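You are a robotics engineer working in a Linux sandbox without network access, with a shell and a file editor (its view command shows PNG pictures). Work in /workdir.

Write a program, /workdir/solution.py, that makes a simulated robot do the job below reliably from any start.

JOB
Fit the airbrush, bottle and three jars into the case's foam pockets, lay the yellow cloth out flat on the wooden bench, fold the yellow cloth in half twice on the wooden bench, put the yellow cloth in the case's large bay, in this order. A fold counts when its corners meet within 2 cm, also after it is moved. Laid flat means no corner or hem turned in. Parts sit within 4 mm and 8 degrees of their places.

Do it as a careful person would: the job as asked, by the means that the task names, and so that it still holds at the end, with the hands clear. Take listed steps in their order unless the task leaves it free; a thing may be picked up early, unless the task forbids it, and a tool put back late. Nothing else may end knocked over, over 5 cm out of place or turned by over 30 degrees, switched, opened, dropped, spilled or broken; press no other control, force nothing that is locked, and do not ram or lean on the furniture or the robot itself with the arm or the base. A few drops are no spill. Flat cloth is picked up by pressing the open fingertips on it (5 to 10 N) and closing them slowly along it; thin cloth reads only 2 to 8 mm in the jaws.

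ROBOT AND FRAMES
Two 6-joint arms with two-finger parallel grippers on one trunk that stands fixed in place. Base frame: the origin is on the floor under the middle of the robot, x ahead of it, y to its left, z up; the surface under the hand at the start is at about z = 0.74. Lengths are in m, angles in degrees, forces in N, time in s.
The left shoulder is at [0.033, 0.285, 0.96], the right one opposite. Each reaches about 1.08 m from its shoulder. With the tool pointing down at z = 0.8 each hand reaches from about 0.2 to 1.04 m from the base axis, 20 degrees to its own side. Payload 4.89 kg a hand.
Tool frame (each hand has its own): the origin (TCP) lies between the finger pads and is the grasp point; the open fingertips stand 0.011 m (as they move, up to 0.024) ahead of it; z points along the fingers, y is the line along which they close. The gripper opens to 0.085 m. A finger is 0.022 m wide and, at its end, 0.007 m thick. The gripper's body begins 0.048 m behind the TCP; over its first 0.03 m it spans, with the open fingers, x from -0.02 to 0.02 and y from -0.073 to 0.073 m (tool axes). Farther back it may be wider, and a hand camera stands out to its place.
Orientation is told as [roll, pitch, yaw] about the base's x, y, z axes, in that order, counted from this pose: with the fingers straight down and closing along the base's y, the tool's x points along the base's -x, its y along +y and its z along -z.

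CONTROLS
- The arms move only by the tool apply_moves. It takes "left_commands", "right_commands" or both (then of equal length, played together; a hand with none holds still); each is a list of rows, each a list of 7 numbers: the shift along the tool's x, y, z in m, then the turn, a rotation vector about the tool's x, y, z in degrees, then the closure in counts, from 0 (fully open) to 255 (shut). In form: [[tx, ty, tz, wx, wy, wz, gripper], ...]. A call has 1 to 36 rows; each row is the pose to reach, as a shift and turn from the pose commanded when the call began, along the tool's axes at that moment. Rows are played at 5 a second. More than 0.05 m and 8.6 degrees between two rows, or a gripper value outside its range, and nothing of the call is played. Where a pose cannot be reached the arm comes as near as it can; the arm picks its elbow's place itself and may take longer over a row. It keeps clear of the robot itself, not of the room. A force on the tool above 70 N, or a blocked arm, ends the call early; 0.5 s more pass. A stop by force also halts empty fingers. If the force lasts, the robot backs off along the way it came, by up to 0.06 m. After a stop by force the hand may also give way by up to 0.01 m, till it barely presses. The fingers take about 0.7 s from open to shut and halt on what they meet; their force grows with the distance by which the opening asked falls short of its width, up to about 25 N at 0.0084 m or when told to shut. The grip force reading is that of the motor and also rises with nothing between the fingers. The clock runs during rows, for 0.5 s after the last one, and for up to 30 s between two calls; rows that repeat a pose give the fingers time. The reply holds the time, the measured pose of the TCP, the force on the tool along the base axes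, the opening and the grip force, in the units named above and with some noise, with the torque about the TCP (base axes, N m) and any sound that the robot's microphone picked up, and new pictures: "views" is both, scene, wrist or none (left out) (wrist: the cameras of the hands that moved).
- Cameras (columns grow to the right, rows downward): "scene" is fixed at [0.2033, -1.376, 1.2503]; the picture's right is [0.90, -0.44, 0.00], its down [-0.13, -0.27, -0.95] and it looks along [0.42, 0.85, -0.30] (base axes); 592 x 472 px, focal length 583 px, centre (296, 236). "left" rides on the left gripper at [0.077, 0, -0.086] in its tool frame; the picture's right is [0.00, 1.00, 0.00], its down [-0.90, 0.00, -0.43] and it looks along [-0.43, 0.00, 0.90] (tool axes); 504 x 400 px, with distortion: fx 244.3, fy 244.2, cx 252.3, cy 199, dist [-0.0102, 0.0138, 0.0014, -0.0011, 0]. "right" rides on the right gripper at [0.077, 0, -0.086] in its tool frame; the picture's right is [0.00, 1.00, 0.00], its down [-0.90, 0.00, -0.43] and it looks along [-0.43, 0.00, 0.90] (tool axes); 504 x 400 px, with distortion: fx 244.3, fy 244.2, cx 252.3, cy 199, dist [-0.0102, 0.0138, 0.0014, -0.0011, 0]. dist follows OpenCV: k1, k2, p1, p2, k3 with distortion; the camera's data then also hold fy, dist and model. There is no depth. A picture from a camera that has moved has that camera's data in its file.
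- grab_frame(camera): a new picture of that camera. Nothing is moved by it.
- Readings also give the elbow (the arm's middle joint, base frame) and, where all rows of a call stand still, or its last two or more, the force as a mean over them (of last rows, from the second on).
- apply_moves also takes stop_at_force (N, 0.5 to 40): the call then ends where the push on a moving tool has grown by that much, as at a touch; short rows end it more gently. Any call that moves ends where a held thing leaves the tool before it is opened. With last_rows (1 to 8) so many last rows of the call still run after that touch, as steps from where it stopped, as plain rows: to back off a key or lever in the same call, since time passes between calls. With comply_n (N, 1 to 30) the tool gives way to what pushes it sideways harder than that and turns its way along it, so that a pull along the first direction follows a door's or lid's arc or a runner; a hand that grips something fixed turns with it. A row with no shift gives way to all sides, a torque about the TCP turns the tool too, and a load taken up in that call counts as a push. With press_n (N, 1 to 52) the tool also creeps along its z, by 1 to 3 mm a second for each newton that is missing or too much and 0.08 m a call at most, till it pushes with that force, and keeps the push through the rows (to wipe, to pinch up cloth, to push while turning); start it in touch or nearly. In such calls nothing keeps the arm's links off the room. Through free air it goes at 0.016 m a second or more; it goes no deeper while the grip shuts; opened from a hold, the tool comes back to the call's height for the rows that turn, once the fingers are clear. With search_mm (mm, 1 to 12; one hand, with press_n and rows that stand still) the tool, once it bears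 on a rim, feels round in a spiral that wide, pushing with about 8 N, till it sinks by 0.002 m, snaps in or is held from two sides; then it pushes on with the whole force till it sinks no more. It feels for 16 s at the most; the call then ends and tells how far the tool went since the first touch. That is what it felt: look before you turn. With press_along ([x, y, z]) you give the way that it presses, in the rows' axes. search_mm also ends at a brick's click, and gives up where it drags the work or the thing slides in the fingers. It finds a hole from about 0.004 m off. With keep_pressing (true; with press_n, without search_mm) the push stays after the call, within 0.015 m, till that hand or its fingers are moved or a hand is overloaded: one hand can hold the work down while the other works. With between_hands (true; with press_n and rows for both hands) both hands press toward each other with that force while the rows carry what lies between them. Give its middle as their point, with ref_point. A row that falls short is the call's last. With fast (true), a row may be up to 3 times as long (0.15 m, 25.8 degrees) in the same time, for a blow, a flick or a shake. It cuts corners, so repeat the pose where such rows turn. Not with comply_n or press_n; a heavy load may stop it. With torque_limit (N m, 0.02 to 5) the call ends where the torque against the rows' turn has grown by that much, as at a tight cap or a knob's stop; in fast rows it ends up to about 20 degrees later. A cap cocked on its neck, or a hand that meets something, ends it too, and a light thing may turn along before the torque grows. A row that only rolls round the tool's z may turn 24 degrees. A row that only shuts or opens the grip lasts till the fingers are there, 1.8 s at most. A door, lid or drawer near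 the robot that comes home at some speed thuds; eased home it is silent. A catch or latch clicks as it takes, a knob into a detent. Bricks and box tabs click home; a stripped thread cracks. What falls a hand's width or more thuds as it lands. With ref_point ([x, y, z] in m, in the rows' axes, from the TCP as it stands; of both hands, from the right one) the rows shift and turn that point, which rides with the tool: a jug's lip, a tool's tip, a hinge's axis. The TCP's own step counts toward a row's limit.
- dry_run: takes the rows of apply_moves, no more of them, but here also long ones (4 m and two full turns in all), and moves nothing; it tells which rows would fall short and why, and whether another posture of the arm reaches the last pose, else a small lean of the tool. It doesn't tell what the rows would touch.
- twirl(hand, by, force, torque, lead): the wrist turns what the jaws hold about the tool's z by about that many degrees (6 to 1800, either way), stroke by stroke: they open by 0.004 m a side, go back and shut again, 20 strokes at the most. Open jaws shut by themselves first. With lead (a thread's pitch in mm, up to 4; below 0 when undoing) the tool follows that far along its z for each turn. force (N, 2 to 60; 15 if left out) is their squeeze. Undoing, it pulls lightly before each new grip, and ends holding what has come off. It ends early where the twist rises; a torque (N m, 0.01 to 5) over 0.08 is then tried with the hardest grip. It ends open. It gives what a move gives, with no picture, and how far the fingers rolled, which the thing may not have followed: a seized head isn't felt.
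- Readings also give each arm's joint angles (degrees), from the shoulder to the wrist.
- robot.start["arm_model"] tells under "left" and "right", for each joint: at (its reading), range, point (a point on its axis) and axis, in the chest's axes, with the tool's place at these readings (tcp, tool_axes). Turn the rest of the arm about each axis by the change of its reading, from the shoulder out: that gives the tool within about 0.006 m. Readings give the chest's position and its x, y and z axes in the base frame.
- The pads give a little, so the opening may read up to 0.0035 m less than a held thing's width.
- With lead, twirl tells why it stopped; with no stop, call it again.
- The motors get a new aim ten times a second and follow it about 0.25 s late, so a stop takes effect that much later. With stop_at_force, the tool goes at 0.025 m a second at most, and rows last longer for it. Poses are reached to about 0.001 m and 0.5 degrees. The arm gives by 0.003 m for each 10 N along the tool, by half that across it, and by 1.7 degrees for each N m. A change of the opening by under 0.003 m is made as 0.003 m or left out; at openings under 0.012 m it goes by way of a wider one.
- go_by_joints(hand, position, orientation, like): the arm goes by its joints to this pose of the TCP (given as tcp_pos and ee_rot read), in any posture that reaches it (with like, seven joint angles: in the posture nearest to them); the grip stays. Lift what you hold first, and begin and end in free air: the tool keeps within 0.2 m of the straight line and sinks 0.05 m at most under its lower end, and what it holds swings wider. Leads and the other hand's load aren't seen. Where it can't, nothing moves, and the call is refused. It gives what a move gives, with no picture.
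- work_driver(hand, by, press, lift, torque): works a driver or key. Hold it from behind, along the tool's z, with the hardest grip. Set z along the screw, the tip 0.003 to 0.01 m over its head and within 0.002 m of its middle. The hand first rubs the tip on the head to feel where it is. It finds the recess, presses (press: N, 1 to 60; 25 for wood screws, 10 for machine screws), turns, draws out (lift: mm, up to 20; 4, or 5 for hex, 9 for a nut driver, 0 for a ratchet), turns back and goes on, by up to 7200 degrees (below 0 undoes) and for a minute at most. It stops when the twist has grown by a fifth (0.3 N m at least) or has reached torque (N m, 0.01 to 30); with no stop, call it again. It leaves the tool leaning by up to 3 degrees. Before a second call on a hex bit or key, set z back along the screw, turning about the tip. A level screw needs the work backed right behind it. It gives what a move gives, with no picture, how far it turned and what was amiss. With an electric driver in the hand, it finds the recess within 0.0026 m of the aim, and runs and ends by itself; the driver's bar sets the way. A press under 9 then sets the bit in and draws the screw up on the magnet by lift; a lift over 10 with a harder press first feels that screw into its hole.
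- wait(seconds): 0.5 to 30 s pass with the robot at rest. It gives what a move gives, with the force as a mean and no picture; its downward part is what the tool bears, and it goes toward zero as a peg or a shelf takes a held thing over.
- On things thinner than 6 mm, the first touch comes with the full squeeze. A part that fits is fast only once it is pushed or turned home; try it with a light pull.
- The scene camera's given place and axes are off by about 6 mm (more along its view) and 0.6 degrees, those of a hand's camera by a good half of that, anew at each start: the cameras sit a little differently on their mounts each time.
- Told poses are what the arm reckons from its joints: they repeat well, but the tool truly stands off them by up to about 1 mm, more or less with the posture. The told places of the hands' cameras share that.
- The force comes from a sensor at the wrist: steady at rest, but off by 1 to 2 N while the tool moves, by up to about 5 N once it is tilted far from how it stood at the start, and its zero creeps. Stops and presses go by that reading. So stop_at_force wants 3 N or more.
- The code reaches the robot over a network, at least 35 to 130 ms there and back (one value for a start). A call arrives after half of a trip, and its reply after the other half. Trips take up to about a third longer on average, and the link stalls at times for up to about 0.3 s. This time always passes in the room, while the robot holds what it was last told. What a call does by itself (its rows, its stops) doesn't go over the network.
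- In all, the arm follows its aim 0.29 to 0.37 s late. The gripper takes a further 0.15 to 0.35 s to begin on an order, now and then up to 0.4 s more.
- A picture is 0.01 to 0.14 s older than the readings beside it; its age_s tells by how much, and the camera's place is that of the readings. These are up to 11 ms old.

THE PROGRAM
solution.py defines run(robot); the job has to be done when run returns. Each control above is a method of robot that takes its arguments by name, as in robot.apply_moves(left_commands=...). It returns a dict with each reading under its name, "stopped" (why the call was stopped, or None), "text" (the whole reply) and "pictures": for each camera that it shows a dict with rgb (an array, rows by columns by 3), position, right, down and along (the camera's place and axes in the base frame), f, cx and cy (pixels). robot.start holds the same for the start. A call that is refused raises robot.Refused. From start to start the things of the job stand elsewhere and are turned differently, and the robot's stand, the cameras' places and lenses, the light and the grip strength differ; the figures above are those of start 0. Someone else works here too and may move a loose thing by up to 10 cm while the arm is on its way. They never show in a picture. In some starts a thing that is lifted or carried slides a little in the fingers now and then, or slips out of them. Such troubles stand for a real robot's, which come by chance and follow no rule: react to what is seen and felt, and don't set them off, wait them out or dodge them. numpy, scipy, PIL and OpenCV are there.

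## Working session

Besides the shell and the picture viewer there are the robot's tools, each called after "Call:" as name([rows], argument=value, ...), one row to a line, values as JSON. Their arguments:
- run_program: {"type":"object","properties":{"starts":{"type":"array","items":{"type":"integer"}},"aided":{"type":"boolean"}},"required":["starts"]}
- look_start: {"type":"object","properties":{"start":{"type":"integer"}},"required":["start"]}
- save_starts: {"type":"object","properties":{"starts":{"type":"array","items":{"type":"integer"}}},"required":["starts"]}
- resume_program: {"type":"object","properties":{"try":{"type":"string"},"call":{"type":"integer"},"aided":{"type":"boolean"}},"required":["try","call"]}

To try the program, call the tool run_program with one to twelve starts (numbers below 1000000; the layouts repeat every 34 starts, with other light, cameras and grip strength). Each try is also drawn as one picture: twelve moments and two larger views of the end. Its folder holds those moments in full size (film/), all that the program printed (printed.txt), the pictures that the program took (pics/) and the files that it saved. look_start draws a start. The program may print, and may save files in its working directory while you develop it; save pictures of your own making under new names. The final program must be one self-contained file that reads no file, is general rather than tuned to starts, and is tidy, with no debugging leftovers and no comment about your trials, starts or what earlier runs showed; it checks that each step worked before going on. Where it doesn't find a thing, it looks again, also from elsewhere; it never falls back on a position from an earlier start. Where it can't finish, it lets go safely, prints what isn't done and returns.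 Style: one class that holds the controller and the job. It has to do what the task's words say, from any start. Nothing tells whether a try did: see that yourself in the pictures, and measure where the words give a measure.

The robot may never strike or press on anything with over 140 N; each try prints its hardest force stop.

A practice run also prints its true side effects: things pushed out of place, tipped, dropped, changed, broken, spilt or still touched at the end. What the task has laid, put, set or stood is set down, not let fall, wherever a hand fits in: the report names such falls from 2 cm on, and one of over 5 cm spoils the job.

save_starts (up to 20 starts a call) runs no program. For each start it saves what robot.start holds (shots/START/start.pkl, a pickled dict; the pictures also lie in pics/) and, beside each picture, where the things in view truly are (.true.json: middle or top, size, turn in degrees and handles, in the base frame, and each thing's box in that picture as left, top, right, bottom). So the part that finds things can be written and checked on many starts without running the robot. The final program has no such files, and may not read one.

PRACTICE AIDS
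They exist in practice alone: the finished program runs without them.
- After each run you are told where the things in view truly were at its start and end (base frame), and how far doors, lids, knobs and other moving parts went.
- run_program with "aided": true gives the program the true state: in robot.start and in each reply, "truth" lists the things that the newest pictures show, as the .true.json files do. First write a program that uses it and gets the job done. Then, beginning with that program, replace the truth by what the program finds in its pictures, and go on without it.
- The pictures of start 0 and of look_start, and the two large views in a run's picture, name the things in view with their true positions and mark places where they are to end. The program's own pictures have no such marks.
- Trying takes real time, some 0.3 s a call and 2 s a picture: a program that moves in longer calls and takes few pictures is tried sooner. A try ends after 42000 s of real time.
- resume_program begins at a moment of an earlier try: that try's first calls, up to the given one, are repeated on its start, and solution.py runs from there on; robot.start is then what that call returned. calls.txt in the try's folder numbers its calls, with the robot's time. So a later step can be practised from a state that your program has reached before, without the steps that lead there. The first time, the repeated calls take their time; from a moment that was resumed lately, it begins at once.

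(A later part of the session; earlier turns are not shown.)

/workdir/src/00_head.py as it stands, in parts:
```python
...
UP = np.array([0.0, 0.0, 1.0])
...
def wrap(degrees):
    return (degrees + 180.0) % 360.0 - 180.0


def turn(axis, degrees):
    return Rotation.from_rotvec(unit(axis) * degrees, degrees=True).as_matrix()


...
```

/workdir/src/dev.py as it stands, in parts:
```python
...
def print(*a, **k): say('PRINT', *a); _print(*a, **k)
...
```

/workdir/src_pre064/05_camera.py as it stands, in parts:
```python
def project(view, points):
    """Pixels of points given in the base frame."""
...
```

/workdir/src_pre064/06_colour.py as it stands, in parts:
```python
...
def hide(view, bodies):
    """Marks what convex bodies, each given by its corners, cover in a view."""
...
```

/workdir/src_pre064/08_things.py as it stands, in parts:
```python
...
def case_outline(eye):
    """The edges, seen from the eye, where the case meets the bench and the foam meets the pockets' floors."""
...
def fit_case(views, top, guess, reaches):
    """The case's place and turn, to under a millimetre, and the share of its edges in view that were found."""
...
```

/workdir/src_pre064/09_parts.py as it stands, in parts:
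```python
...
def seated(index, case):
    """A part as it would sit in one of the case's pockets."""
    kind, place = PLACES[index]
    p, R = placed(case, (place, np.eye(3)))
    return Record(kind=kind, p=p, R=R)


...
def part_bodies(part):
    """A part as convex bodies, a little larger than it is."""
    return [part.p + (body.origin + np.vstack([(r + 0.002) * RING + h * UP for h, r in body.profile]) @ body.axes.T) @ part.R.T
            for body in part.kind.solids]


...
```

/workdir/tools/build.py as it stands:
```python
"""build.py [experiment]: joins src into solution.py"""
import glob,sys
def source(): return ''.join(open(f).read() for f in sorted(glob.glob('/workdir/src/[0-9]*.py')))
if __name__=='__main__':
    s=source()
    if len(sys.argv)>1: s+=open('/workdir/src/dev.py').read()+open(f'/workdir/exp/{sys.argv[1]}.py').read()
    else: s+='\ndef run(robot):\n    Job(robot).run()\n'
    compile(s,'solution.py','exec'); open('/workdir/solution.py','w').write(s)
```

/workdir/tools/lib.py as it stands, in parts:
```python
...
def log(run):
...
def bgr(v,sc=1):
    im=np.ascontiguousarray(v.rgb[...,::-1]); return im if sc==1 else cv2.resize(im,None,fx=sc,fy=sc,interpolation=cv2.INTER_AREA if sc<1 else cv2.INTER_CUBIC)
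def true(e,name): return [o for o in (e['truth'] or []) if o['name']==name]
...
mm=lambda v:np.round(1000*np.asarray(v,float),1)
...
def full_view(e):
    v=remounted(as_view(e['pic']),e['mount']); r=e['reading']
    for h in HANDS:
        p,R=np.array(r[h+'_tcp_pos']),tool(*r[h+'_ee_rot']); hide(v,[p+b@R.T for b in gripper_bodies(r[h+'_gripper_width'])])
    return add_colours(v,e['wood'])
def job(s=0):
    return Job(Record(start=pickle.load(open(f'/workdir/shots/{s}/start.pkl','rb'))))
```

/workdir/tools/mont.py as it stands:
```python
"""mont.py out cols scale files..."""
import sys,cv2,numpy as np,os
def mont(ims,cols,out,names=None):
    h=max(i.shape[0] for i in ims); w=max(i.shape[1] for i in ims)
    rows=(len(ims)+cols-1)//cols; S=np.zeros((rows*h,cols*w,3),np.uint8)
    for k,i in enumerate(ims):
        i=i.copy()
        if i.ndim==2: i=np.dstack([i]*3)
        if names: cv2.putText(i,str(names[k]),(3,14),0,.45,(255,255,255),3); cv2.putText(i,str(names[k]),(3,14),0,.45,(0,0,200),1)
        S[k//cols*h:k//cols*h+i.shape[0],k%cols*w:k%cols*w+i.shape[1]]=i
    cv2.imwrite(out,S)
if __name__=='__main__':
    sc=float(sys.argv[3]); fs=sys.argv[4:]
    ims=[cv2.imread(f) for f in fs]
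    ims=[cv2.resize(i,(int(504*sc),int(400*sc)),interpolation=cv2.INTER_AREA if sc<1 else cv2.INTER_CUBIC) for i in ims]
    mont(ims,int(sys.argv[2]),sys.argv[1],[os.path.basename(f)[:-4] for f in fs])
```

```bash
cd /workdir && cat tools/lib.py && cat src/dev.py && tail -30 runs/065_start152/dev.txt && ls runs/065_start152 && ls runs/065_start152/pics | tail -5; grep -n "def fit_case" -A40 src/08_things.py; sed -n 299,330p src/50_pack.py
```

```text
import pickle,json,sys,glob,os
sys.path.insert(0,'/workdir/tools')
from mont import mont
import build
exec(build.source())
class Pic(dict):
    def __missing__(s,k):
        if k!='rgb': raise KeyError(k)
        return np.ascontiguousarray(cv2.imread(s['file'])[...,::-1])
def log(run):
    d=f'/workdir/runs/{run}'
    if os.path.exists(d+'/log.pkl'): return woods(pickle.load(open(d+'/log.pkl','rb')))
    f=open(d+'/log2.pkl','rb'); L=[]
    try:
        while 1: L.append(pickle.load(f))
    except EOFError: pass
    files=sorted((x for x in glob.glob(d+'/pics/*.png') if not os.path.basename(x).startswith('000_')),key=lambda x:int(os.path.basename(x).split('_')[0]))
    if not glob.glob(d+'/pics/000_*'): files=files[len(files)-len(L):]
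    for e,x in zip(L,files): e['pic']=Pic(e['pic'],file=x); assert e['cam'] in os.path.basename(x)
    L=L[:len(files)]
    W={e['cam']:e['wood'] for e in L if e['wood'] is not None}
    for e in L:
        if e['wood'] is None: e['wood']=W.get(e['cam'])
    return L
def bgr(v,sc=1):
    im=np.ascontiguousarray(v.rgb[...,::-1]); return im if sc==1 else cv2.resize(im,None,fx=sc,fy=sc,interpolation=cv2.INTER_AREA if sc<1 else cv2.INTER_CUBIC)
def true(e,name): return [o for o in (e['truth'] or []) if o['name']==name]
def corners_on(e,sc=1):
    v=as_view(e['pic']); im=bgr(v,sc); c=true(e,'yellow cloth')
    if c:
        for k,p in enumerate(project(v,c[0]['own_corners'])*sc):
            cv2.circle(im,tuple(map(int,p)),4,(0,0,255),1); cv2.putText(im,str(k),(int(p[0])+5,int(p[1])),0,.4,(255,0,0),1)
    return im
def topview(e,mid,half=.22,res=.001,z=.742,mark=True):
    v=as_view(e['pic']); n=int(2*half/res); u=(np.arange(n)-n/2)*res
    P=np.stack(np.broadcast_arrays(mid[0]-u[:,None],mid[1]-u[None,:],z),-1); px=project(v,P).astype(np.float32)
    im=cv2.remap(bgr(v),px[...,0],px[...,1],cv2.INTER_CUBIC); c=true(e,'yellow cloth')
    if c and mark:
        for k,p in enumerate(c[0]['own_corners']):
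            q=(int(n/2-(p[1]-mid[1])/res),int(n/2-(p[0]-mid[0])/res)); cv2.circle(im,q,3,(0,0,255),1); cv2.putText(im,f'{k}:{round((p[2]-.74)*1000)}',(q[0]+4,q[1]-3),0,.35,(255,0,0),1)
    return im
def cloth_top(e,half=.22,res=.0012): return topview(e,true(e,'yellow cloth')[0]['centre'],half,res)
def rect(v,mid,yaw,hx,hy,res,z):
    """top view in a frame: x right, y up"""
    x=np.arange(-hx,hx,res); y=np.arange(hy,-hy,-res); X,Y=np.meshgrid(x,y)
    P=at_height(mid,z)+X[...,None]*toward(yaw)+Y[...,None]*toward(yaw+90); px=project(v,P).astype(np.float32)
    return cv2.remap(bgr(v),px[...,0],px[...,1],cv2.INTER_CUBIC)
def gamma(im,g=.6): return (255*(im/255.)**g).astype(np.uint8)

def rpose(r,h): return np.array(r[h+'_tcp_pos']),tool(*r[h+'_ee_rot'])
def mounts(s):
    f=f'/workdir/v/mount{s}.pkl'
    if not os.path.exists(f):
        st=pickle.load(open(f'/workdir/shots/{s}/start.pkl','rb')); M={'scene':np.zeros(6)}
        for h in HANDS:
            v=in_tool_axes(as_view(st['pictures'][h]),rpose(st,h)); V=[v]
            if s<12: V+=[Record(**{**vars(v),'rgb':e['pic']['rgb']}) for e in log(f'009_start{s}') if e['cam']==h and e['tag']=='survey']
            M[h],q=mount_error(V); M[h+'q']=q
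        pickle.dump(M,open(f,'wb'))
    return pickle.load(open(f,'rb'))
def things(s): return json.load(open(f'/workdir/shots/{s}/pics/000_scene.true.json'))['things']
def cview(e,s):
    v=add_colours(remounted(as_view(e['pic']),mounts(s%34)[e['cam']] if s<24 else np.zeros(6)),e['wood']); h=e['cam']
    if h!='scene':
        p,R=rpose(e['reading'],h); hide(v,[p+b@R.T for b in gripper_bodies(e['reading'][h+'_gripper_width'])])
    return v
def draw_part(im,v,part,col=(0,255,0),sc=1):
    for c,(P,W) in part_outline(part.kind,part.R.T@(v.origin-part.p)).items():
        for p in (project(v,part.p+P@part.R.T)+.5)*sc-.5: cv2.circle(im,tuple(np.round(np.clip(p,-9,3000)).astype(int).tolist()),0,col,-1)
_add=add_colours
def add_colours(v,wood=None): return _add(v,wood if wood is not None else wood_colour([v],.74))
def woods(L):
    W={}
    for h in HANDS+('scene',):
        V=[e for e in L if e['cam']==h and ('survey' in e['tag'] or 'calib' in e['tag'] or h=='scene')][:3] or [e for e in L if e['cam']==h and e['reading'][h+'_tcp_pos'][2]>1.0][:3]
        if not V: continue
        vs=[as_view(e['pic']) for e in V]
        for v,e in zip(vs,V):
            if h!='scene': p,R=rpose(e['reading'],h); hide(v,[p+b@R.T for b in gripper_bodies(e['reading'][h+'_gripper_width'])])
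        W[h]=wood_colour(vs,.74)
    for e in L: e['wood']=W.get(e['cam'])
    return L
def lview(e):
    v=add_colours(remounted(as_view(e['pic']),e.get('mount',np.zeros(6))),e['wood']); h=e['cam']
    if h!='scene':
        p,R=rpose(e['reading'],h); hide(v,[p+b@R.T for b in gripper_bodies(e['reading'][h+'_gripper_width'])])
    return v
def crop(im,c,w,h):
    im=cv2.copyMakeBorder(im,h,h,w,w,cv2.BORDER_CONSTANT); c=np.clip(np.round(c).astype(int),0,[im.shape[1]-2*w,im.shape[0]-2*h]); return im[c[1]+h//2:c[1]+h//2+h,c[0]+w//2:c[0]+w//2+w]
mm=lambda v:np.round(1000*np.asarray(v,float),1)
def true_part(kind,o):
    c=np.array(o['centre']); return Record(kind=kind,p=c-kind.length/2*UP,R=np.eye(3))
def full_view(e):
    v=remounted(as_view(e['pic']),e['mount']); r=e['reading']
    for h in HANDS:
        p,R=np.array(r[h+'_tcp_pos']),tool(*r[h+'_ee_rot']); hide(v,[p+b@R.T for b in gripper_bodies(r[h+'_gripper_width'])])
    return add_colours(v,e['wood'])
def job(s=0):
    return Job(Record(start=pickle.load(open(f'/workdir/shots/{s}/start.pkl','rb'))))

import pickle, time, sys, os, json
LOG = open('dev.txt', 'w', buffering=1)
PK = open('log2.pkl', 'wb')
_print = print
def say(*a): _print(*a, file=LOG)
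def print(*a, **k): say('PRINT', *a); _print(*a, **k)
np.set_printoptions(precision=4, suppress=True, linewidth=200)
mm = lambda v: np.round(1000 * np.asarray(v, float), 1)
class Tap:
    def __init__(s, robot, job): s.r, s.j, s.start, s.Refused, s.n = robot, job, robot.start, robot.Refused, 0; s.spent = {}
    def __getattr__(s, name):
        f = getattr(s.r, name)
        def g(**k):
            s.n += 1; t = time.time()
            if t - s.j.t0 > s.j.limit: raise SystemError('real time is up')
            out = f(**k); s.spent[name] = s.spent.get(name, 0) + time.time() - t
            if name == 'grab_frame': s.j.frame = out
            return out
        return g
class Dev(Job):
    def __init__(s, robot):
        s.log = []; s.t0 = time.time(); s.limit = 1800
        super().__init__(Tap(robot, s))
        s.T = robot.start.get('truth')
    def look(s, camera, tag=''):
        v = super().look(camera)
        s.T = s.frame.get('truth', s.T)
        v.index = len(s.log); tag = tag or ' '.join(sys._getframe(k).f_code.co_name for k in (1, 2, 3) if sys._getframe(k).f_code.co_name[0] != '<')
        tag = tag.replace('look ', '')
        pic = {k: x for k, x in s.frame['pictures'][camera].items() if k != 'rgb'}
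        e = dict(cam=camera, tag=tag, pic=pic, truth=s.frame.get('truth'), mount=s.mount[camera], wood=s.wood.get(camera), call=s.robot.n,
                 reading={k: x for k, x in s.reading.items() if k not in ('pictures', 'text', 'arm_model', 'truth')})
        s.log.append(tag); pickle.dump(e, PK); PK.flush()
        say('  look', v.index, camera, tag, 'call', s.robot.n)
        return v
    def play(s, poses, closures=None, **o):
        lee = s.leeway(poses)
        ok = super().play(poses, closures, **o)
        r = s.reading
        say('   [%d %.0f/%.0f]' % (s.robot.n, r['clock'], time.time() - s.t0), ' | '.join(f"{h[0]} {r[h+'_tcp_pos']} {r[h+'_ee_rot']} w={r[h+'_gripper_width']} F={r[h+'_ft_force']}" + (f" T={r[h+'_torque']}" if 'press_n' in o else '') for h in poses), sys._getframe(1).f_code.co_name, sys._getframe(2).f_code.co_name, 'lee %.3f' % lee, (r['stopped'] or '')[:70],
              *[l[:200] for l in r['text'].split('\n') if 'out of reach' in l or 'sound' in l or 'heard' in l or 'search' in l])
        return ok
    def true(s, name):
        return [o for o in (s.T or []) if o['name'] == name]
    def versus(s, part):
        T = s.true({'jar': 'mixing jar', 'bottle': 'cleaner bottle', 'airbrush': 'airbrush'}[part.kind.name]); m = middle_of(part)
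        txt = f'{part.kind.name} {getattr(part,"score",0):.2f} at {m.round(3)} tilt {degrees_between(part.R[:,2],UP):.0f}'
        if T:
            o = min(T, key=lambda o: norm(m - o['centre'])); txt += f' err {mm(m - o["centre"])} true tilt {o["tilt"]}'
        return txt
    def inspect(s, point):
        f = super().inspect(point); say('INSPECT', point.round(3), [s.versus(p) for p in f]); return f
    def search_parts(s, n):
        super().search_parts(n); say('SEARCH', n, [s.versus(p) for p in s.parts])
    def note_case(s, views, guess, *tries):
        ok = super().note_case(views, guess, *tries); T = s.true('airbrush case')
        say('CASE', ok, *([s.case[0], heading(s.case[1][:, 0])] if ok else []), *([mm(s.case[0][:2] - T[0]['centre'][:2]), round(wrap(heading(s.case[1][:, 0]) - T[0]['yaw']), 1)] if T and ok else [])); return ok
    def take(s, part, grip):
        say('TAKE', s.versus(part), grip.hand, 'slant', grip.slant, 'gap %.3f' % grip.gap); super().take(part, grip); say('TOOK', s.opening(grip.hand))
    def lower(s, hand, pose):
        d = super().lower(hand, pose); say('LOWER', mm(d), s.force(hand)); return d
    def misfit(s, index, views):
        part = super().misfit(index, views); say('SITS', index, part and s.versus(part)); return part
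    def stands_empty(s, index, views):
        e = super().stands_empty(index, views)
        if e: say('EMPTY', index)
        return e
    def corners(s):
        c = s.true('yellow cloth')
        return np.array(c[0]['own_corners']) if c and 'own_corners' in c[0] else None
    def state(s):
        """true measures: sides, diagonals, pair gaps, spread"""
        C = s.corners()
        if C is None: return None
        d = lambda i, k: norm(C[i] - C[k]); sides = np.array([d(i, (i + 1) % 4) for i in range(4)]); diag = np.array([d(0, 2), d(1, 3)])
        pairs = min(sides[[0, 2]], sides[[1, 3]], key=max)
        return Record(C=C, sides=sides, diag=diag, pairs=pairs, spread=max(*sides, *diag), open=s.true('yellow cloth')[0].get('lies_open'))
    def tell(s, tag):
        t = s.state()
        if t: say('TRUE', tag, 'open', t.open, 'sides', mm(t.sides).round(), 'diag', mm(t.diag).round(), 'z', mm(t.C[:, 2] - .74).round(), 'spread %.0f' % (1000 * t.spread), *([mm(t.C - [*t.C.mean(0)[:2], .74]).round().astype(int).tolist()] if t.spread < .08 else []))
    def near(s, hands):
        C = s.corners()
        if C is None: return ''
        out = []
        for h in hands:
            p, R = s.pose(h); k = int(np.linalg.norm(C - p, axis=1).argmin()); out.append(f'{h[0]} c{k} {mm((C[k] - p) @ R).round()} w={mm(s.opening(h))}')
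        return ' | '.join(out)
    def see_cloth(s, *a, **k):
        sh = super().see_cloth(*a, **k); b = bounds(sh)
        say('SHAPE', len(s.log) - 1, 'area %.2f sure %.2f' % (sh.area / CLOTH_SIDE ** 2, sh.sure.mean()), 'size', mm(b.size), 'ex %.1f lack %.1f' % (1000 * b.excess, 1000 * b.lack), 'blunt', mm(b.blunt),
            'tips', [(round(t.angle), round(1000 * t.flaw)) for t in tips(sh)])
        say('FREE %.0f' % (1000 * s.free(sh.rim).min())); s.tell('seen'); return sh
    def find_tip(s, holder):
        t = super().find_tip(holder); C = s.corners(); p, R = s.pose(holder)
        say('TIP', holder, 'len %.3f miss %.3f' % (t.length, t.miss), 'grip', mm(t.grip).round(), 'along %.0f' % heading(t.along), *(['true', mm((C[C[:, 2].argmin()] - p) @ R).round(), s.near([holder])] if C is not None else [])); return t
    def take_tip(s, holder, tip):
        ok = super().take_tip(holder, tip); say('TOOKTIP', ok, [mm(s.opening(h)) for h in HANDS]); return ok
    def stretch(s):
        super().stretch(); say('STRETCH %.3f' % s.span())
    def pinch(s, grips, opening, force=8):
        ok = super().pinch(grips, opening, force); s.look(list(grips)[-1], 'pinched')
        say('PINCH', sys._getframe(1).f_code.co_name, ok, [(h[0], mm(g[0][:2]).round().tolist(), round(heading(g[1][:, 1]))) for h, g in grips.items()], s.near(grips) or ['w=%.1f' % mm(s.opening(h)) for h in grips]); return ok
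    def scoop(s, stands, out, layers):
        ok = super().scoop(stands, out, layers); w = ['w=%.1f' % mm(s.opening(h)) for h in stands]
        for h in stands: s.look(h, 'scooped'); s.rel('scooped', h)
        say('PINCH', 'scoop' if layers.held[1] > .01 else 'peel', ok, 'thick %.1f' % mm(layers.thick), [(h[0], mm(g[0][:2]).round().tolist()) for h, g in stands.items()], 'out %.0f' % heading(out), *w); return ok
    def rel(s, tag, hand):
        C = s.corners(); p, R = s.pose(hand)
        if C is not None: say('REL', tag, hand, 'w', mm(s.opening(hand)), mm((C - p) @ R).round().tolist(), 'spread %.0f' % (1000 * s.state().spread))
    def pat(s, place, out, slide):
        h = min(HANDS, key=lambda hand: norm(s.pose(hand)[0] - place)); s.rise(HANDS); s.look(h, 'released'); s.tell('released'); super().pat(place, out, slide)
    def feel(s, hand, foot, *a):
        z = super().feel(hand, foot, *a); s.felt.append(round(1000 * (z - foot[0][2]), 1)); return z
    def corner_is_true(s, corner, a, b, layers):
        s.felt = []; ok = super().corner_is_true(corner, a, b, layers); C = s.corners()
        rel = [] if C is None else [mm([(c - corner) @ a, (c - corner) @ b, c[2] - s.ground(corner)]).round().astype(int).tolist() for c in sorted(C, key=lambda c: norm(at_height(c, 0) - corner))[:layers]]
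        say('FEEL', layers, ok, [float(x) for x in s.felt], str(rel).replace(' ', '')); return ok
    def plan_draw(s, apex, out, aside, pulls):
        d = super().plan_draw(apex, out, aside, pulls)
        if len(pulls) > 1: say('APEX', d and (list(d[0]), mm([d[1] @ out, d[1] @ aside])))
        return d
    def plan_stow(s, box, spines, finish):
        plan = super().plan_stow(box, spines, finish)
        if sys._getframe(1).f_code.co_name == 'stow': say('STOW', finish, plan and (list(plan.stands), 'way %.0f out %.0f' % (heading(plan.way), heading(plan.out))))
        return plan
    def drag(s, lay):
        say('DRAG', sys._getframe(1).f_code.co_name, list(lay.hold), 'end', lay.end[:2], 'out %.0f swing %.0f lean %d gap %.3f' % (lay.out, lay.swing, lay.lean, getattr(lay, 'gap', 0)))
        s.why = sys._getframe(1).f_code.co_name; super().drag(lay)
        if s.why != 'open_out': s.look(list(lay.hold)[0], 'dragged'); s.tell('dragged')
    def carry_to(s, goals):
        ok = super().carry_to(goals)
        if sys._getframe(1).f_code.co_name == 'drag' and s.why == 'fold_once': s.look('scene', 'hanging'); s.tell('hanging')
        return ok
    def land(s, hands, back=0.0):
        super().land(hands, back); s.look(hands[0], 'landed')
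    def smooth_out(s, out):
        say('SMOOTH outer_only False'); super().smooth_out(out)
    def tug(s, side, *a):
        m = s.cloth_at; ok = super().tug(side, *a); say('TUG', ok, 'way %.0f led %.0f fault %.0f by %.0f' % (heading(-side.inward), heading(s.led), 1000 * side.fault, 1000 * norm(s.cloth_at - m)), 'place' * bool(a)); return ok
    def draw_flat(s, shape):
        ok = super().draw_flat(shape); d = ok and s.drawn[-1]
        say('DRAW', ok, *(['way %.0f led %.0f' % (heading(d.way), heading(s.led)), 'aside', mm(d.aside @ np.cross(UP, d.way)), 'by', [round(1000 * norm(e.shift)) for e in d.ends], 'F', [s.force(h)[2] for h in HANDS]] if ok else [])); return ok
    def spread(s, corners, shape, depth, *a):
        say('SIDES', [(round(heading(-x.inward)), round(1000 * x.fault)) for x in s.best_sides(shape)], 'try', round(heading(corners['left'].p + corners['right'].p - 2 * shape.middle)), 'lengthwise' * any(a[:1]), 'over' * any(a[1:]))
        ok = super().spread(corners, shape, depth, *a)
        if ok and s.folded_back: say('OVER')
        return ok
    def push(s, name, *a, **k):
        m = s.boxes[name].middle; super().push(name, *a, **k); say('PUSH', name, mm(s.boxes[name].middle - m))
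    def cloth(s, cam='scene', tag=''):
        s.look(cam, tag); c = s.true('yellow cloth')[0]
        say('CLOTH', tag, {k: c[k] for k in c if k not in ('name', 'box', 'corners')})
        return np.array(c['own_corners'])
    def save(s):
        say('TIME', round(time.time() - s.t0), {k: round(v) for k, v in s.robot.spent.items()}, 'cpu', round(time.process_time()), 'pictures', len(s.log))
        import resource; say('MEM', resource.getrusage(0).ru_maxrss // 1000)


def run(robot):
    j = Dev(robot)
    try:
        experiment(j)
    except Exception as e:
        import traceback; say(traceback.format_exc()); print('ERR', repr(e)[:120])
    finally:
        j.save()

FEEL 4 True [5.0, 0.1, 4.7] [[0,-1,2],[-2,-5,4],[-8,2,14],[-16,-1,14]]
FELT 2 first True good False
   [1123 2148/5391] r [0.5262, -0.4339, 0.8891] [0.0, -0.1, -7.4] w=0.0 F=[-0.6, -0.4, 0.7] move rise lee 0.047 
   [1124 2150/5392] l [0.4202, 0.42, 1.0203] [-0.1, 0.0, -44.9] w=0.0853 F=[0.7, -0.3, -0.3] | r [0.6029, -0.3675, 1.0392] [0.0, 0.4, -0.3] w=0.085 F=[-0.7, -0.4, 0.6] move hurry lee 0.072 
  look 184 right see_cloth see_cloth call 1126
SHAPE 184 area 0.26 sure 1.00 size [168.5 169.1] ex 3.1 lack 3.9 blunt [5.4 2.9 0.7 4.2] tips [(92, 4), (84, 4), (90, 5), (91, 6)]
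FREE -119
TRUE seen open 0.26 sides [19.  8. 14.  8.] diag [17. 15.] z [13.  5.  5. 16.] spread 19 [[-2, 9, 13], [6, -6, 5], [-2, -6, 5], [-1, 2, 16]]
PRINT stowed 2151 5393 18.8
   [1127 2153/5395] l [0.4198, 0.4202, 1.0196] [0.1, 0.0, -45.2] w=0.0853 F=[0.6, -0.4, -0.8] | r [0.5848, -0.4907, 0.8906] [0.1, -0.1, -94.1] w=0.0749 F=[-0.6, -0.2, 0.8] move hurry lee 0.072 
   [1128 2156/5397] r [0.584, -0.4903, 0.7872] [0.1, -0.1, -94.0] w=0.0749 F=[-0.1, -0.5, 1.1] move come lee 0.051 
   [1129 2158/5398] r [0.5842, -0.4903, 0.7567] [0.1, -0.1, -94.0] w=0.0749 F=[-1.0, -0.5, 0.8] move go lee 0.022 
   [1130 2163/5418] r [0.5899, -0.4137, 0.7575] [0.1, -0.1, -94.0] w=0.0749 F=[-1.4, -3.3, 1.1] move shift lee 0.017 
   [1131 2165/5420] r [0.5891, -0.4223, 0.7573] [0.1, -0.1, -94.0] w=0.0749 F=[-1.2, -0.4, 1.0] move shift lee 0.020 
   [1132 2167/5421] r [0.5893, -0.4225, 0.8895] [0.1, -0.1, -94.0] w=0.0749 F=[-0.8, -1.1, 0.4] move rise lee 0.034 
PUSH case [ 4.8 66.6  0. ]
   [1133 2169/5423] l [0.4198, 0.4201, 1.0197] [0.1, 0.0, -45.2] w=0.0853 F=[0.4, -0.8, -0.6] | r [0.6024, -0.2925, 0.9403] [-0.2, 0.3, -90.0] w=0.085 F=[-0.9, -1.7, 0.4] move hurry lee 0.073 
  look 185 right close_up put_case_back call 1135
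   [1136 2172/5425] r [0.6035, -0.1926, 0.9402] [0.1, -0.2, -90.0] w=0.085 F=[-1.1, -1.0, 1.0] move close_up lee 0.137 
  look 186 right close_up put_case_back call 1138
CASE True [ 0.6024 -0.228   0.74  ] 175.94393065295665 [-0.6  3. ] -0.1
   [1139 2174/5428] l [0.4199, 0.4199, 1.0206] [0.1, 0.0, -44.7] w=0.0853 F=[0.3, -0.4, -0.8] | r [0.611, -0.2089, 0.8898] [0.1, -0.1, -90.0] w=0.085 F=[-1.0, -0.4, 1.2] move hurry lee 0.073 
  look 187 right close_up check_pockets call 1141
   [1142 2178/5430] r [0.6115, -0.1104, 0.8896] [-0.3, 0.0, -90.1] w=0.085 F=[-1.2, -0.9, 0.9] move close_up lee 0.087 
  look 188 right close_up check_pockets call 1144
CASE False
PRINT check the case has moved
   [1146 2183/5434] l [0.4201, 0.42, 1.0194] [0.0, -0.1, -45.2] w=0.0853 F=[0.0, -0.1, -0.9] | r [0.3996, -0.5599, 1.02] [-0.1, -0.3, 20.1] w=0.085 F=[-0.5, -0.8, 0.9] move hurry lee 0.073 
TIME 5434 {'apply_moves': 4525, 'wait': 586, 'grab_frame': 110} cpu 103 pictures 189
MEM 280
calls.txt
dev.txt
film
film.png
log2.pkl
pics
printed.txt
solution.py
986_left.png
994_left.json
994_left.png
997_left.json
997_left.png
94:def fit_case(views, top, guess, reaches):
95-    """The case's place and turn, to under a millimetre, and the share of its edges in view that were found."""
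96-    frame = lambda x: (np.array([x[0], x[1], top]), turn(UP, x[2]))
97-    p, R = frame(guess)
98-    outlines = [case_outline(R.T @ (view.origin - p)) for view in views]
99-    images = [np.where(view.seen, cv2.GaussianBlur(view.rgb[..., 0] - view.rgb[..., 2].astype(np.float32), (0, 0), 0.6), np.nan) for view in views]
100-
101-    def model(x):
102-        p, R = frame(x)
103-        return [(view, image, p + points @ R.T, ways @ R.T) for view, image, (points, ways) in zip(views, images, outlines)]
104-
105-    fit = fit_edges(model, guess, [0.01, 0.01, 4], reaches, faint=4)
106-    in_view = sum((sample(view.seen, project(view, points)) > 0.99).sum() for view, _, points, _ in model(fit.numbers))
107-    return fit.numbers, fit.hits.sum() / (in_view + 20)
108-
109-
            self.check_pockets([plan[1]])
        return True

    def pack(self):
        """Fits all parts into their pockets."""
        searches, put_off, stale = 0, [], True
        for _ in range(PACK_STEPS):
            missing = [kind for index, (kind, _) in enumerate(PLACES) if index not in self.packed]
            due = [part for kind in missing for part in sorted(self.parts, key=lambda part: -part.score) if part.kind is kind]
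            try:
                if stale or (missing and not due):
                    if searches > 4:
                        break
                    searches, stale = searches + 1, False
                    self.search_parts(searches - 1)
                elif not missing:
                    if self.check_pockets(range(len(PLACES))):
                        return
                else:
                    part = min(due, key=lambda part: sum(norm(middle_of(part) - p) < 0.03 for p in put_off) - (part.score == 1))
                    put_off.append(middle_of(part))
                    found = [new for new in self.inspect(put_off[-1]) if new.kind is part.kind and norm((middle_of(new) - put_off[-1])[:2]) < 0.05]
                    if found and self.advance(found[0]):
                        searches, put_off = 0, []
                    stale = not found and part.score > 0.6
            except Trouble as trouble:
                print("trying again:", trouble)
                self.put_down()
                stale = True
        raise Trouble("not every part is in its pocket")
```

```bash
cd /workdir && cat > /tmp/t152.py <<'EOF'
exec(open('/workdir/tools/lib.py').read())
import sys
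L=log('065_start152')
j=job(0)
def test(idx,guess):
    E=[L[i] for i in idx]; T=true(E[0],'airbrush case')[0]
    views=[full_view(e) for e in E]
    frame = lambda x, y, yaw: (np.array([x, y, .74]), turn(UP, yaw))
    parts=[seated(i,frame(*guess)) for i in range(5)]
    for v in views: hide(v,[b for p in parts for b in part_bodies(p)])
    for g in (guess,[*T['centre'][:2],T['yaw']]):
      for r in [(3,2,2),(6,3,2),(12,6,3,2)]:
        x,s=fit_case(views,.74,g,r); print(idx,r,mm(x[:2]-T['centre'][:2]),round(wrap(x[2]-T['yaw']),2),round(s,2))
    return views
a=test([185,186],[0.6024,-0.228,175.94]); b=test([187,188],[0.6024,-0.228,175.94])
cv2.imwrite('v/a.png',np.vstack([np.hstack([bgr(v) for v in x]) for x in (a,b)]))
EOF
rm -f v/a.png; timeout 300 python3 /tmp/t152.py; grep -h "^CASE" runs/065_start*/dev.txt | awk '{print $2}' | sort | uniq -c
```

```text
[185, 186] (3, 2, 2) [-0.6  3.1] -0.03 0.43
[185, 186] (6, 3, 2) [-0.8  3.1] -0.14 0.43
[185, 186] (12, 6, 3, 2) [-1.   3.1] -0.29 0.41
[185, 186] (3, 2, 2) [-0.6  1.8] -0.05 0.37
[185, 186] (6, 3, 2) [-1.   3.1] -0.31 0.41
[185, 186] (12, 6, 3, 2) [-1.1  3.1] -0.28 0.43
[187, 188] (3, 2, 2) [0.  2.3] 0.4 0.19
[187, 188] (6, 3, 2) [-2.2  1.9] -0.52 0.26
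[187, 188] (12, 6, 3, 2) [-2.1  1.8] -0.58 0.27
[187, 188] (3, 2, 2) [-0.1 -0.9] 0.17 0.16
[187, 188] (6, 3, 2) [-2.1  1.8] -0.62 0.28
[187, 188] (12, 6, 3, 2) [-2.2  1.8] -0.56 0.29
      1 False
    203 True
```

View /workdir/v/a.png

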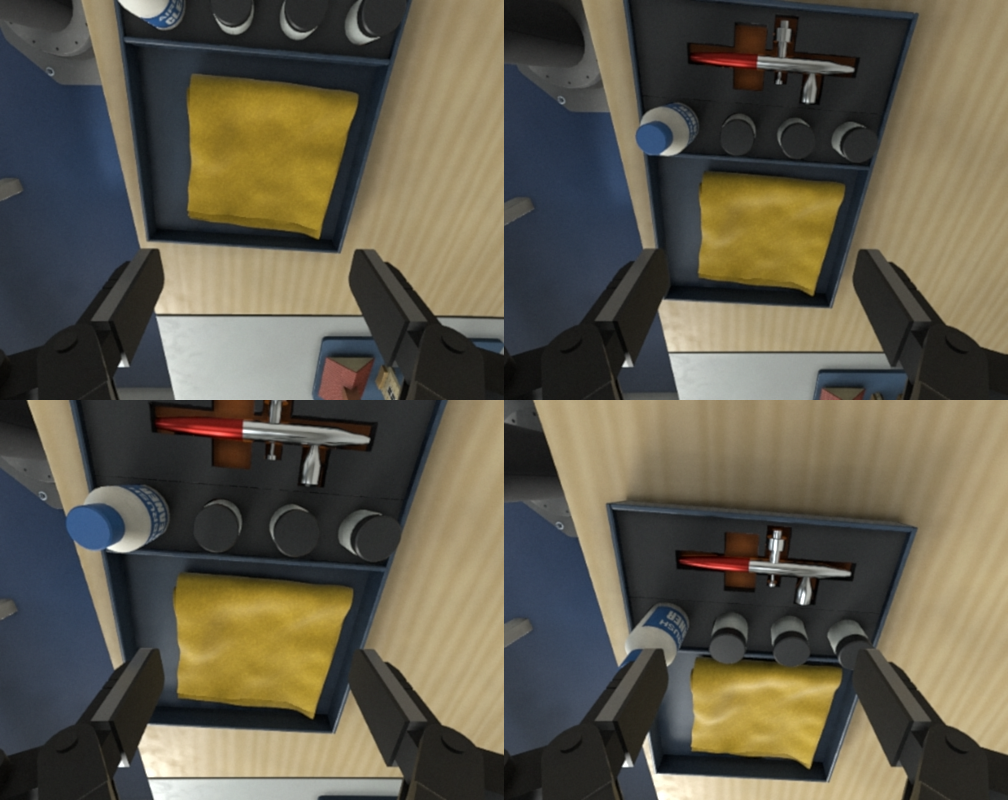

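```bash
cd /workdir && cat >> /tmp/t152.py <<'EOF'
for i in (20,60,150,170,180,184,185,187,188):
    print(i,L[i]['tag'],[{k:o[k] for k in ('centre','yaw','tilt','size') if k in o} for o in true(L[i],'airbrush case')])
T=true(L[187],'airbrush case')[0]; p,R=np.array([*T['centre'][:2],.74]),turn(UP,T['yaw'])
ims=[]
for v in b:
    im=bgr(v,1.5); P,W=case_outline(R.T@(v.origin-p))
    for q in (project(v,p+P@R.T)+.5)*1.5-.5: cv2.circle(im,tuple(np.round(np.clip(q,-9,3000)).astype(int).tolist()),0,(0,255,0),-1)
    ims.append(im)
cv2.imwrite('v/a.png',np.hstack(ims))
EOF
rm -f v/a.png; timeout 300 python3 /tmp/t152.py | tail -9; grep -h "^CASE\|^PUSH" runs/065_start152/dev.txt
```

```text
20 bring fit_in [{'centre': [0.602, -0.236, 0.755], 'yaw': 177.0, 'tilt': 0, 'size': [0.24, 0.344, 0.03]}]
60 sweep survey [{'centre': [0.601, -0.233, 0.755], 'yaw': 176.0, 'tilt': 0, 'size': [0.24, 0.344, 0.03]}]
150 see_cloth see_cloth [{'centre': [0.598, -0.299, 0.755], 'yaw': 176.0, 'tilt': 0, 'size': [0.24, 0.344, 0.03]}]
170 pinched [{'centre': [0.598, -0.299, 0.755], 'yaw': 176.0, 'tilt': 0, 'size': [0.24, 0.344, 0.03]}]
180 close_up stow [{'centre': [0.598, -0.299, 0.755], 'yaw': 176.0, 'tilt': 0, 'size': [0.24, 0.344, 0.03]}]
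184 see_cloth see_cloth [{'centre': [0.598, -0.299, 0.755], 'yaw': 176.0, 'tilt': 0, 'size': [0.24, 0.344, 0.03]}]
185 close_up put_case_back [{'centre': [0.603, -0.231, 0.755], 'yaw': 176.0, 'tilt': 0, 'size': [0.24, 0.344, 0.03]}]
187 close_up check_pockets [{'centre': [0.603, -0.231, 0.755], 'yaw': 176.0, 'tilt': 0, 'size': [0.24, 0.344, 0.03]}]
188 close_up check_pockets [{'centre': [0.603, -0.231, 0.755], 'yaw': 176.0, 'tilt': 0, 'size': [0.24, 0.344, 0.03]}]
CASE True [ 0.6012 -0.2355  0.74  ] 176.73543050425104 [-0.8  0.5] -0.3
CASE True [ 0.6008 -0.2361  0.74  ] 176.7119071343923 [-1.2 -0.1] -0.3
CASE True [ 0.6014 -0.2345  0.74  ] 176.6936001818031 [-0.6  1.5] -0.3
CASE True [ 0.601  -0.2343  0.74  ] 177.20267739805686 [-1.   1.7] 0.2
CASE True [ 0.6019 -0.2355  0.74  ] 176.84648905999796 [-0.1  0.5] -0.2
CASE True [ 0.6011 -0.2344  0.74  ] 177.19941658298427 [-0.9  1.6] 0.2
CASE True [ 0.601  -0.2332  0.74  ] 175.94830354818163 [-0.   0.8] -0.1
CASE True [ 0.6012 -0.2307  0.74  ] 176.0106483984797 [0.2 3.3] 0.0
CASE True [ 0.602  -0.2306  0.74  ] 176.23321158825104 [1.  2.4] 0.2
CASE True [ 0.6021 -0.2305  0.74  ] 176.1214623348064 [1.1 2.5] 0.1
CASE True [ 0.6017 -0.2305  0.74  ] 176.09615712162937 [0.7 2.5] 0.1
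CASE True [ 0.6017 -0.2308  0.74  ] 176.1183500107148 [0.7 2.2] 0.1
PUSH board [-2.  38.3  0. ]
CASE True [ 0.6008 -0.2322  0.74  ] 176.11736502240652 [-0.2  0.8] 0.1
PUSH case [ -4.5 -66.3   0. ]
CASE True [ 0.5969 -0.299   0.74  ] 175.92414596043582 [-1.1  0. ] -0.1
CASE True [ 0.5979 -0.2987  0.74  ] 175.8467740600757 [-0.1  0.3] -0.2
PUSH case [ 4.8 66.6  0. ]
CASE True [ 0.6024 -0.228   0.74  ] 175.94393065295665 [-0.6  3. ] -0.1
CASE False
```

View /workdir/v/a.png

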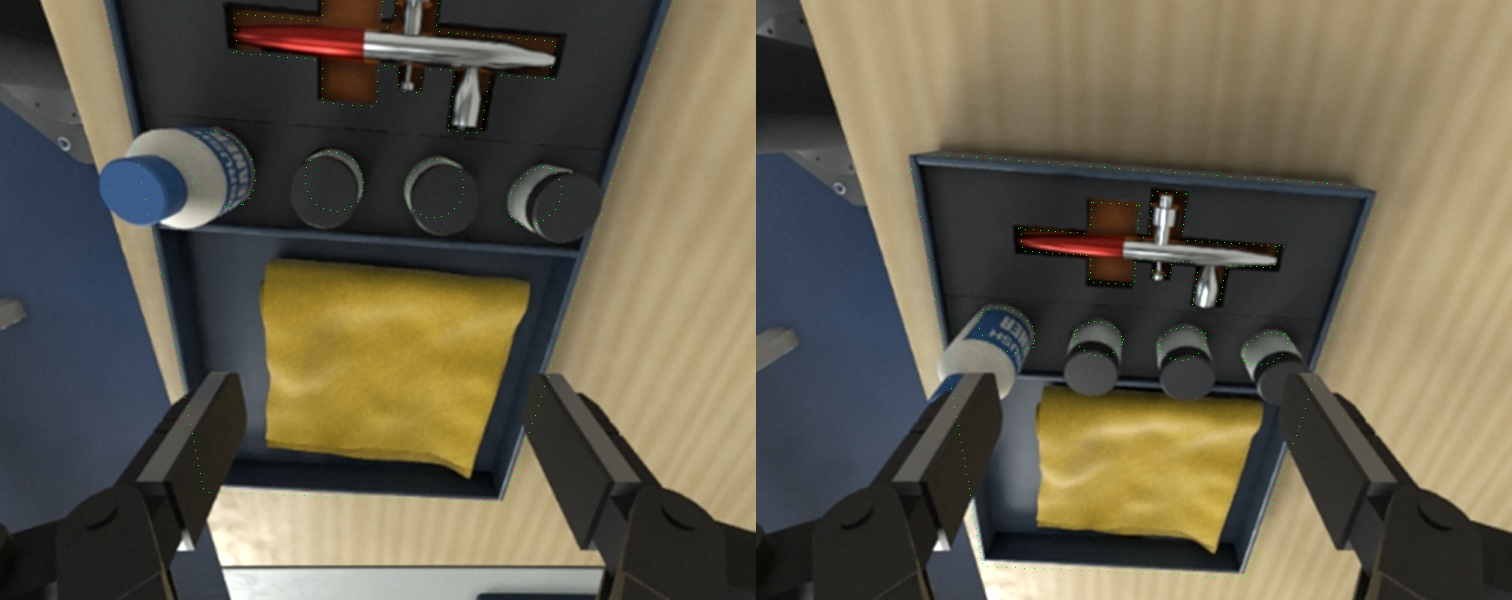

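```bash
cd /workdir && cat tools/brief.py | head -50; timeout 60 python3 tools/brief.py 065 139 142 148 159 150
```

```text
"""One line a cloth step."""
import sys,re,glob
run=sys.argv[1]
for d in [f'runs/{run}_start{s}' for s in sys.argv[2:]] or sorted(glob.glob(f'runs/{run}_start*')):
    out=[]
    for l in open(d+'/dev.txt'):
        w=l.split()
        if l.startswith('DRAG'): out.append(w[1][:4]+re.search(r'out (\S+)',l)[1]+('L' if 'lean 22' in l else '')+('1' if 0 else ''))
        elif l.startswith('OVER'): out.append('OVER')
        elif l.startswith('TUG'): out.append('T'+(w[3]+'/'+w[-1] if w[1]=='True' else 'x'))
        elif l.startswith('DRAW'): out.append('D'+(w[3]+'/'+w[7] if w[1]=='True' else 'x'))
        elif l.startswith('PINCH') and w[2]=='False': out.append('MISS'+w[1])
        elif l.startswith('PINCH peel'): out.append('peel')
        elif l.startswith('PINCH scoop'): out.append('scoop')
        elif l.startswith('FELT'): out.append('F'+w[1]+w[3][0]+w[5][0])
        elif l.startswith('PUSH'): out.append('P'+w[1][0])
        elif l.startswith('SHAPE'): out.append(f'#{w[1]}:{w[3]}')
        elif l.startswith('NEAT') and 'True' in l: out.append(f'<{w[1]}{w[4][0]}{w[6][0]}>')
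        elif l.startswith('PRINT') and out: out.append('!'+' '.join(w[3:7]))
    print(d[-7:],' '.join(out))
tart139 Pb #99:0.24 open['left', #113:0.51 spre-180 #117:0.80 D95/-133.0 #118:0.83 D95/0.0 #119:0.84 spre170L #123:0.96 D166/0.0 #124:0.99 <0FT> <0FT> D76/0.0 #125:1.00 <0FT> <0FT> T-13/99 #126:1.03 <0TT> F0FT #127:1.03 F0TT #129:1.03 fold-90 #133:0.53 <1TT> F1TT #134:0.53 MISSscoop #136:0.52 <1TT> F1TF #137:0.52 MISSscoop #139:0.52 <1TT> F1TF #140:0.52 peel open['left', #150:0.49 spre-180 #154:0.77 T2/57 #155:0.96 D1/133.0 #156:0.94 D7/0.0 #157:0.92 T-83/53 #158:0.92 spre-20 #162:0.98 D161/133.0 #163:1.00 Dx T162/95 #164:1.03 <0FT> <0FT> D72/-133.0 #165:1.02 <0TT> F0TT #167:1.03 fold-90 #171:0.53 <1TT> F1TT #172:0.53 MISSscoop #174:0.52 <1TT> F1TT #175:0.52 scoop #178:0.27 <2TT> F2TT #179:0.27 scoop #183:0.23 #184:0.23 MISSpeel #186:0.23 MISSpeel #188:0.23 MISSpeel #190:0.24 MISSpeel #192:0.23 MISSpeel #194:0.23 open['left', #204:0.40 spre-180L #208:0.85 D175/133.0 #209:0.85 D168/-133.0 #210:0.86 T-18/51 #211:0.95 D81/133.0 #212:0.91 T-13/67 #213:0.98 D79/-133.0 #214:0.98 spre-10 #218:0.92 D175/0.0 #219:0.90 D176/133.0 #220:0.89 Tx spre-180L #224:0.96 D2/133.0 #225:0.93 D102/-133.0 #226:0.93 T-74/49 #228:0.98 D8/0.0 #229:0.99 Tx spre-10 #233:0.94 D171/0.0 #234:1.00 D81/133.0 #235:0.99 T160/83 #237:1.00 T-102/73 #238:1.00 spre-10 OVER #242:0.86 spre-180 #246:0.90 Tx Tx spre-10 #250:0.96 D173/133.0 #251:0.99 D2/133.0 #252:1.01 <0TF> T94/place #253:1.02 <0TT> F0TT #254:1.01 fold-90 #258:0.51 <1TF> F1TF #259:0.51 scoop #262:0.27 <2TF> F2FF #263:0.26 F2FF #264:0.26 MISSpeel #266:0.26 MISSpeel #268:0.25 MISSpeel #270:0.26 MISSpeel #272:0.26 MISSpeel #274:0.26 !time is up')
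tart142 #61:0.22 open['left', #71:0.25 spre0 #75:0.36 open['left', #85:0.49 spre0 #89:1.01 <0TT> F0TT #91:1.02 fold-90 #95:0.52 <1TT> F1TT #96:0.53 MISSscoop #98:0.50 <1TT> F1TT #99:0.52 MISSscoop #101:0.50 <1FT> peel open['left', #111:0.51 spre-10 #115:0.46 open['left', #125:0.58 spre0 #129:0.85 D4/-133.0 #130:0.85 Dx T-166/55 #131:1.00 D99/-133.0 #132:1.00 Tx spre-180L #136:0.98 D5/0.0 #137:0.92 D5/-133.0 #138:0.88 T3/79 #139:1.03 <0TT> F0TT #140:1.03 fold-90 #144:0.53 <1TT> F1TT #145:0.53 MISSscoop #147:0.50 <1FT> peel open['right']L #165:0.30 MISSpeel #167:0.30 MISSpeel #169:0.29 peel open['left', #179:0.56 spre-10 #183:0.71 spre170L #187:0.90 D179/0.0 #188:0.98 D87/133.0 #189:1.01 <0TT> F0TT #191:1.02 fold-90 #195:0.52 <1TT> F1TT #196:0.53 scoop #199:0.26 <2TT> F2TT #200:0.26 scoop #204:0.24 #205:0.24 <2FT> MISSpeel #207:0.24 MISSpeel #209:0.24 MISSpeel #211:0.24 MISSpeel #213:0.25 MISSpeel #215:0.24 open['left', #225:0.45 spre-10 #229:0.78 spre170L #233:0.85 D162/133.0 #234:0.92 D71/133.0 #235:0.90 T-36/60 #236:0.96 D63/133.0 #237:0.91 Tx spre-180L OVER #241:0.86 D178/0.0 #242:0.90 spre0 #246:0.93 D5/-133.0 #247:0.98 D100/-133.0 #249:0.99 T-159/58 #251:1.03 <0TT> F0TT #253:1.03 fold-90 #257:0.52 <1TT> F1TT #258:0.52 scoop #261:0.27 <2TT> F2TF #262:0.27 scoop !time is up')
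tart148 #76:0.21 open['left', #90:0.54 spre0 #94:0.78 T168/48 #95:0.93 Tx spre0 #99:0.99 D0/0.0 #100:1.01 <0TT> F0TT #101:1.02 fold90 #105:0.52 <1TT> F1TT #106:0.52 scoop #109:0.26 <2TT> F2TF #110:0.27 scoop #114:0.26 #115:0.26 <2TF> F2TF #116:0.26 MISSpeel #120:0.25 MISSpeel #122:0.25 MISSpeel #124:0.25 peel open['right'] #138:0.33 MISSpeel #140:0.33 MISSpeel #142:0.34 MISSpeel #144:0.34 peel open['left'] #162:0.38 MISSpeel #164:0.38 MISSpeel #166:0.38 MISSpeel #168:0.37 MISSpeel #170:0.37 peel open['left'] #184:0.33 MISSpeel #186:0.33 peel open['left', #200:0.55 spre0 #204:0.53 open['left', #214:0.51 spre0 #218:0.87 T-177/80 #219:0.99 D93/0.0 #220:0.98 D3/0.0 #221:0.98 T94/97 #222:1.00 D11/-133.0 #223:1.00 <0TT> F0TT #224:1.00 fold-90 #228:0.52 <1TF> F1FF #229:0.52 F1FF #230:0.52 peel open['left', #240:0.39 spre0 #244:0.74 spre-180L #248:0.95 D2/0.0 #249:0.95 D-180/-133.0 #250:0.95 T5/89 #251:1.01 D93/0.0 #252:1.00 T6/59 #253:1.01 spre-180L OVER #257:0.86 spre0 #261:0.99 D175/0.0 #262:1.01 <0FT> <0FT> D85/0.0 #263:1.00 <0TT> F0TT #264:1.01 fold90 #268:0.51 <1TT> F1TT #269:0.52 scoop #272:0.26 <2TT> F2TT #273:0.26 scoop #277:0.25 #278:0.26 <2TT> F2TT #279:0.26 !8717 15.1
tart159 Pb Pc #75:0.27 open['left', #85:0.46 spre-180L #89:0.73 spre0 #93:1.00 <0TT> F0TT #95:1.01 fold90 #99:0.52 <1TT> F1TT #100:0.52 scoop #103:0.26 <2TT> F2TT #104:0.26 scoop #108:0.24 #109:0.24 MISSpeel #111:0.23 MISSpeel #113:0.24 MISSpeel #115:0.24 MISSpeel #117:0.25 MISSpeel #119:0.25 open['left', #142:0.52 spre-180 #146:0.90 D96/133.0 #147:0.95 D178/-133.0 #148:0.95 T8/95 #149:0.98 D15/0.0 #150:0.98 Tx spre-180 #154:0.89 D92/133.0 #155:0.97 D7/0.0 #156:0.99 <0TT> F0TT #157:0.99 fold90 #161:0.52 <1TT> F1TT #162:0.52 scoop #165:0.26 <2TT> F2TT #166:0.26 MISSscoop #170:0.25 MISSpeel #172:0.24 MISSpeel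 #174:0.24 MISSpeel #176:0.24 MISSpeel #178:0.24 MISSpeel #180:0.24 open['left', #194:0.51 spre-180 #198:0.52 open['left', #208:0.41 spre-180L #212:0.44 open['left', #222:0.41 spre-180L #226:0.69 spre-180L #230:0.90 D87/133.0 #231:0.85 D97/-133.0 #232:0.83 T-5/77 #233:0.95 D176/0.0 #234:0.95 Tx spre0 OVER #238:0.85 spre-180 #242:0.97 D177/133.0 #243:0.98 D171/0.0 #244:0.99 T-8/99 #245:1.00 Tx spre-180 #249:0.89 D91/133.0 #250:0.90 D3/-133.0 #251:0.97 D5/0.0 #252:0.97 T8/88 #253:0.99 D97/0.0 #254:0.99 Tx spre-180 OVER #258:0.81 spre0 #263:0.92 D81/-133.0 !time is up')
tart150 Pb Pc #75:0.17 !the cloth has slipped #83:0.20 open['left', #93:0.54 spre0 #97:0.75 spre-180L #101:0.93 D10/0.0 #102:0.97 D98/0.0 #103:1.00 <0TT> F0TT #104:1.00 fold90 #108:0.52 <1TT> F1TT #109:0.52 MISSscoop #111:0.50 <1FT> peel open['left', #121:0.49 spre0 #125:0.75 spre0 #129:0.99 <0TT> F0TT #130:1.02 fold90 #134:0.52 <1TT> F1TT #135:0.52 scoop #138:0.28 MISSpeel #140:0.27 MISSpeel #142:0.27 MISSpeel #144:0.27 MISSpeel #146:0.27 MISSpeel #148:0.26 open['left', #166:0.52 spre0 #170:0.99 D3/0.0 #171:0.99 <0TT> F0TT #172:1.01 fold90 #176:0.52 <1TT> F1TT #177:0.53 scoop #180:0.26 <2TT> F2TF #181:0.26 scoop #185:0.24 #186:0.26 <2TT> F2TF #187:0.26 !5684 19.1 Pc
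```

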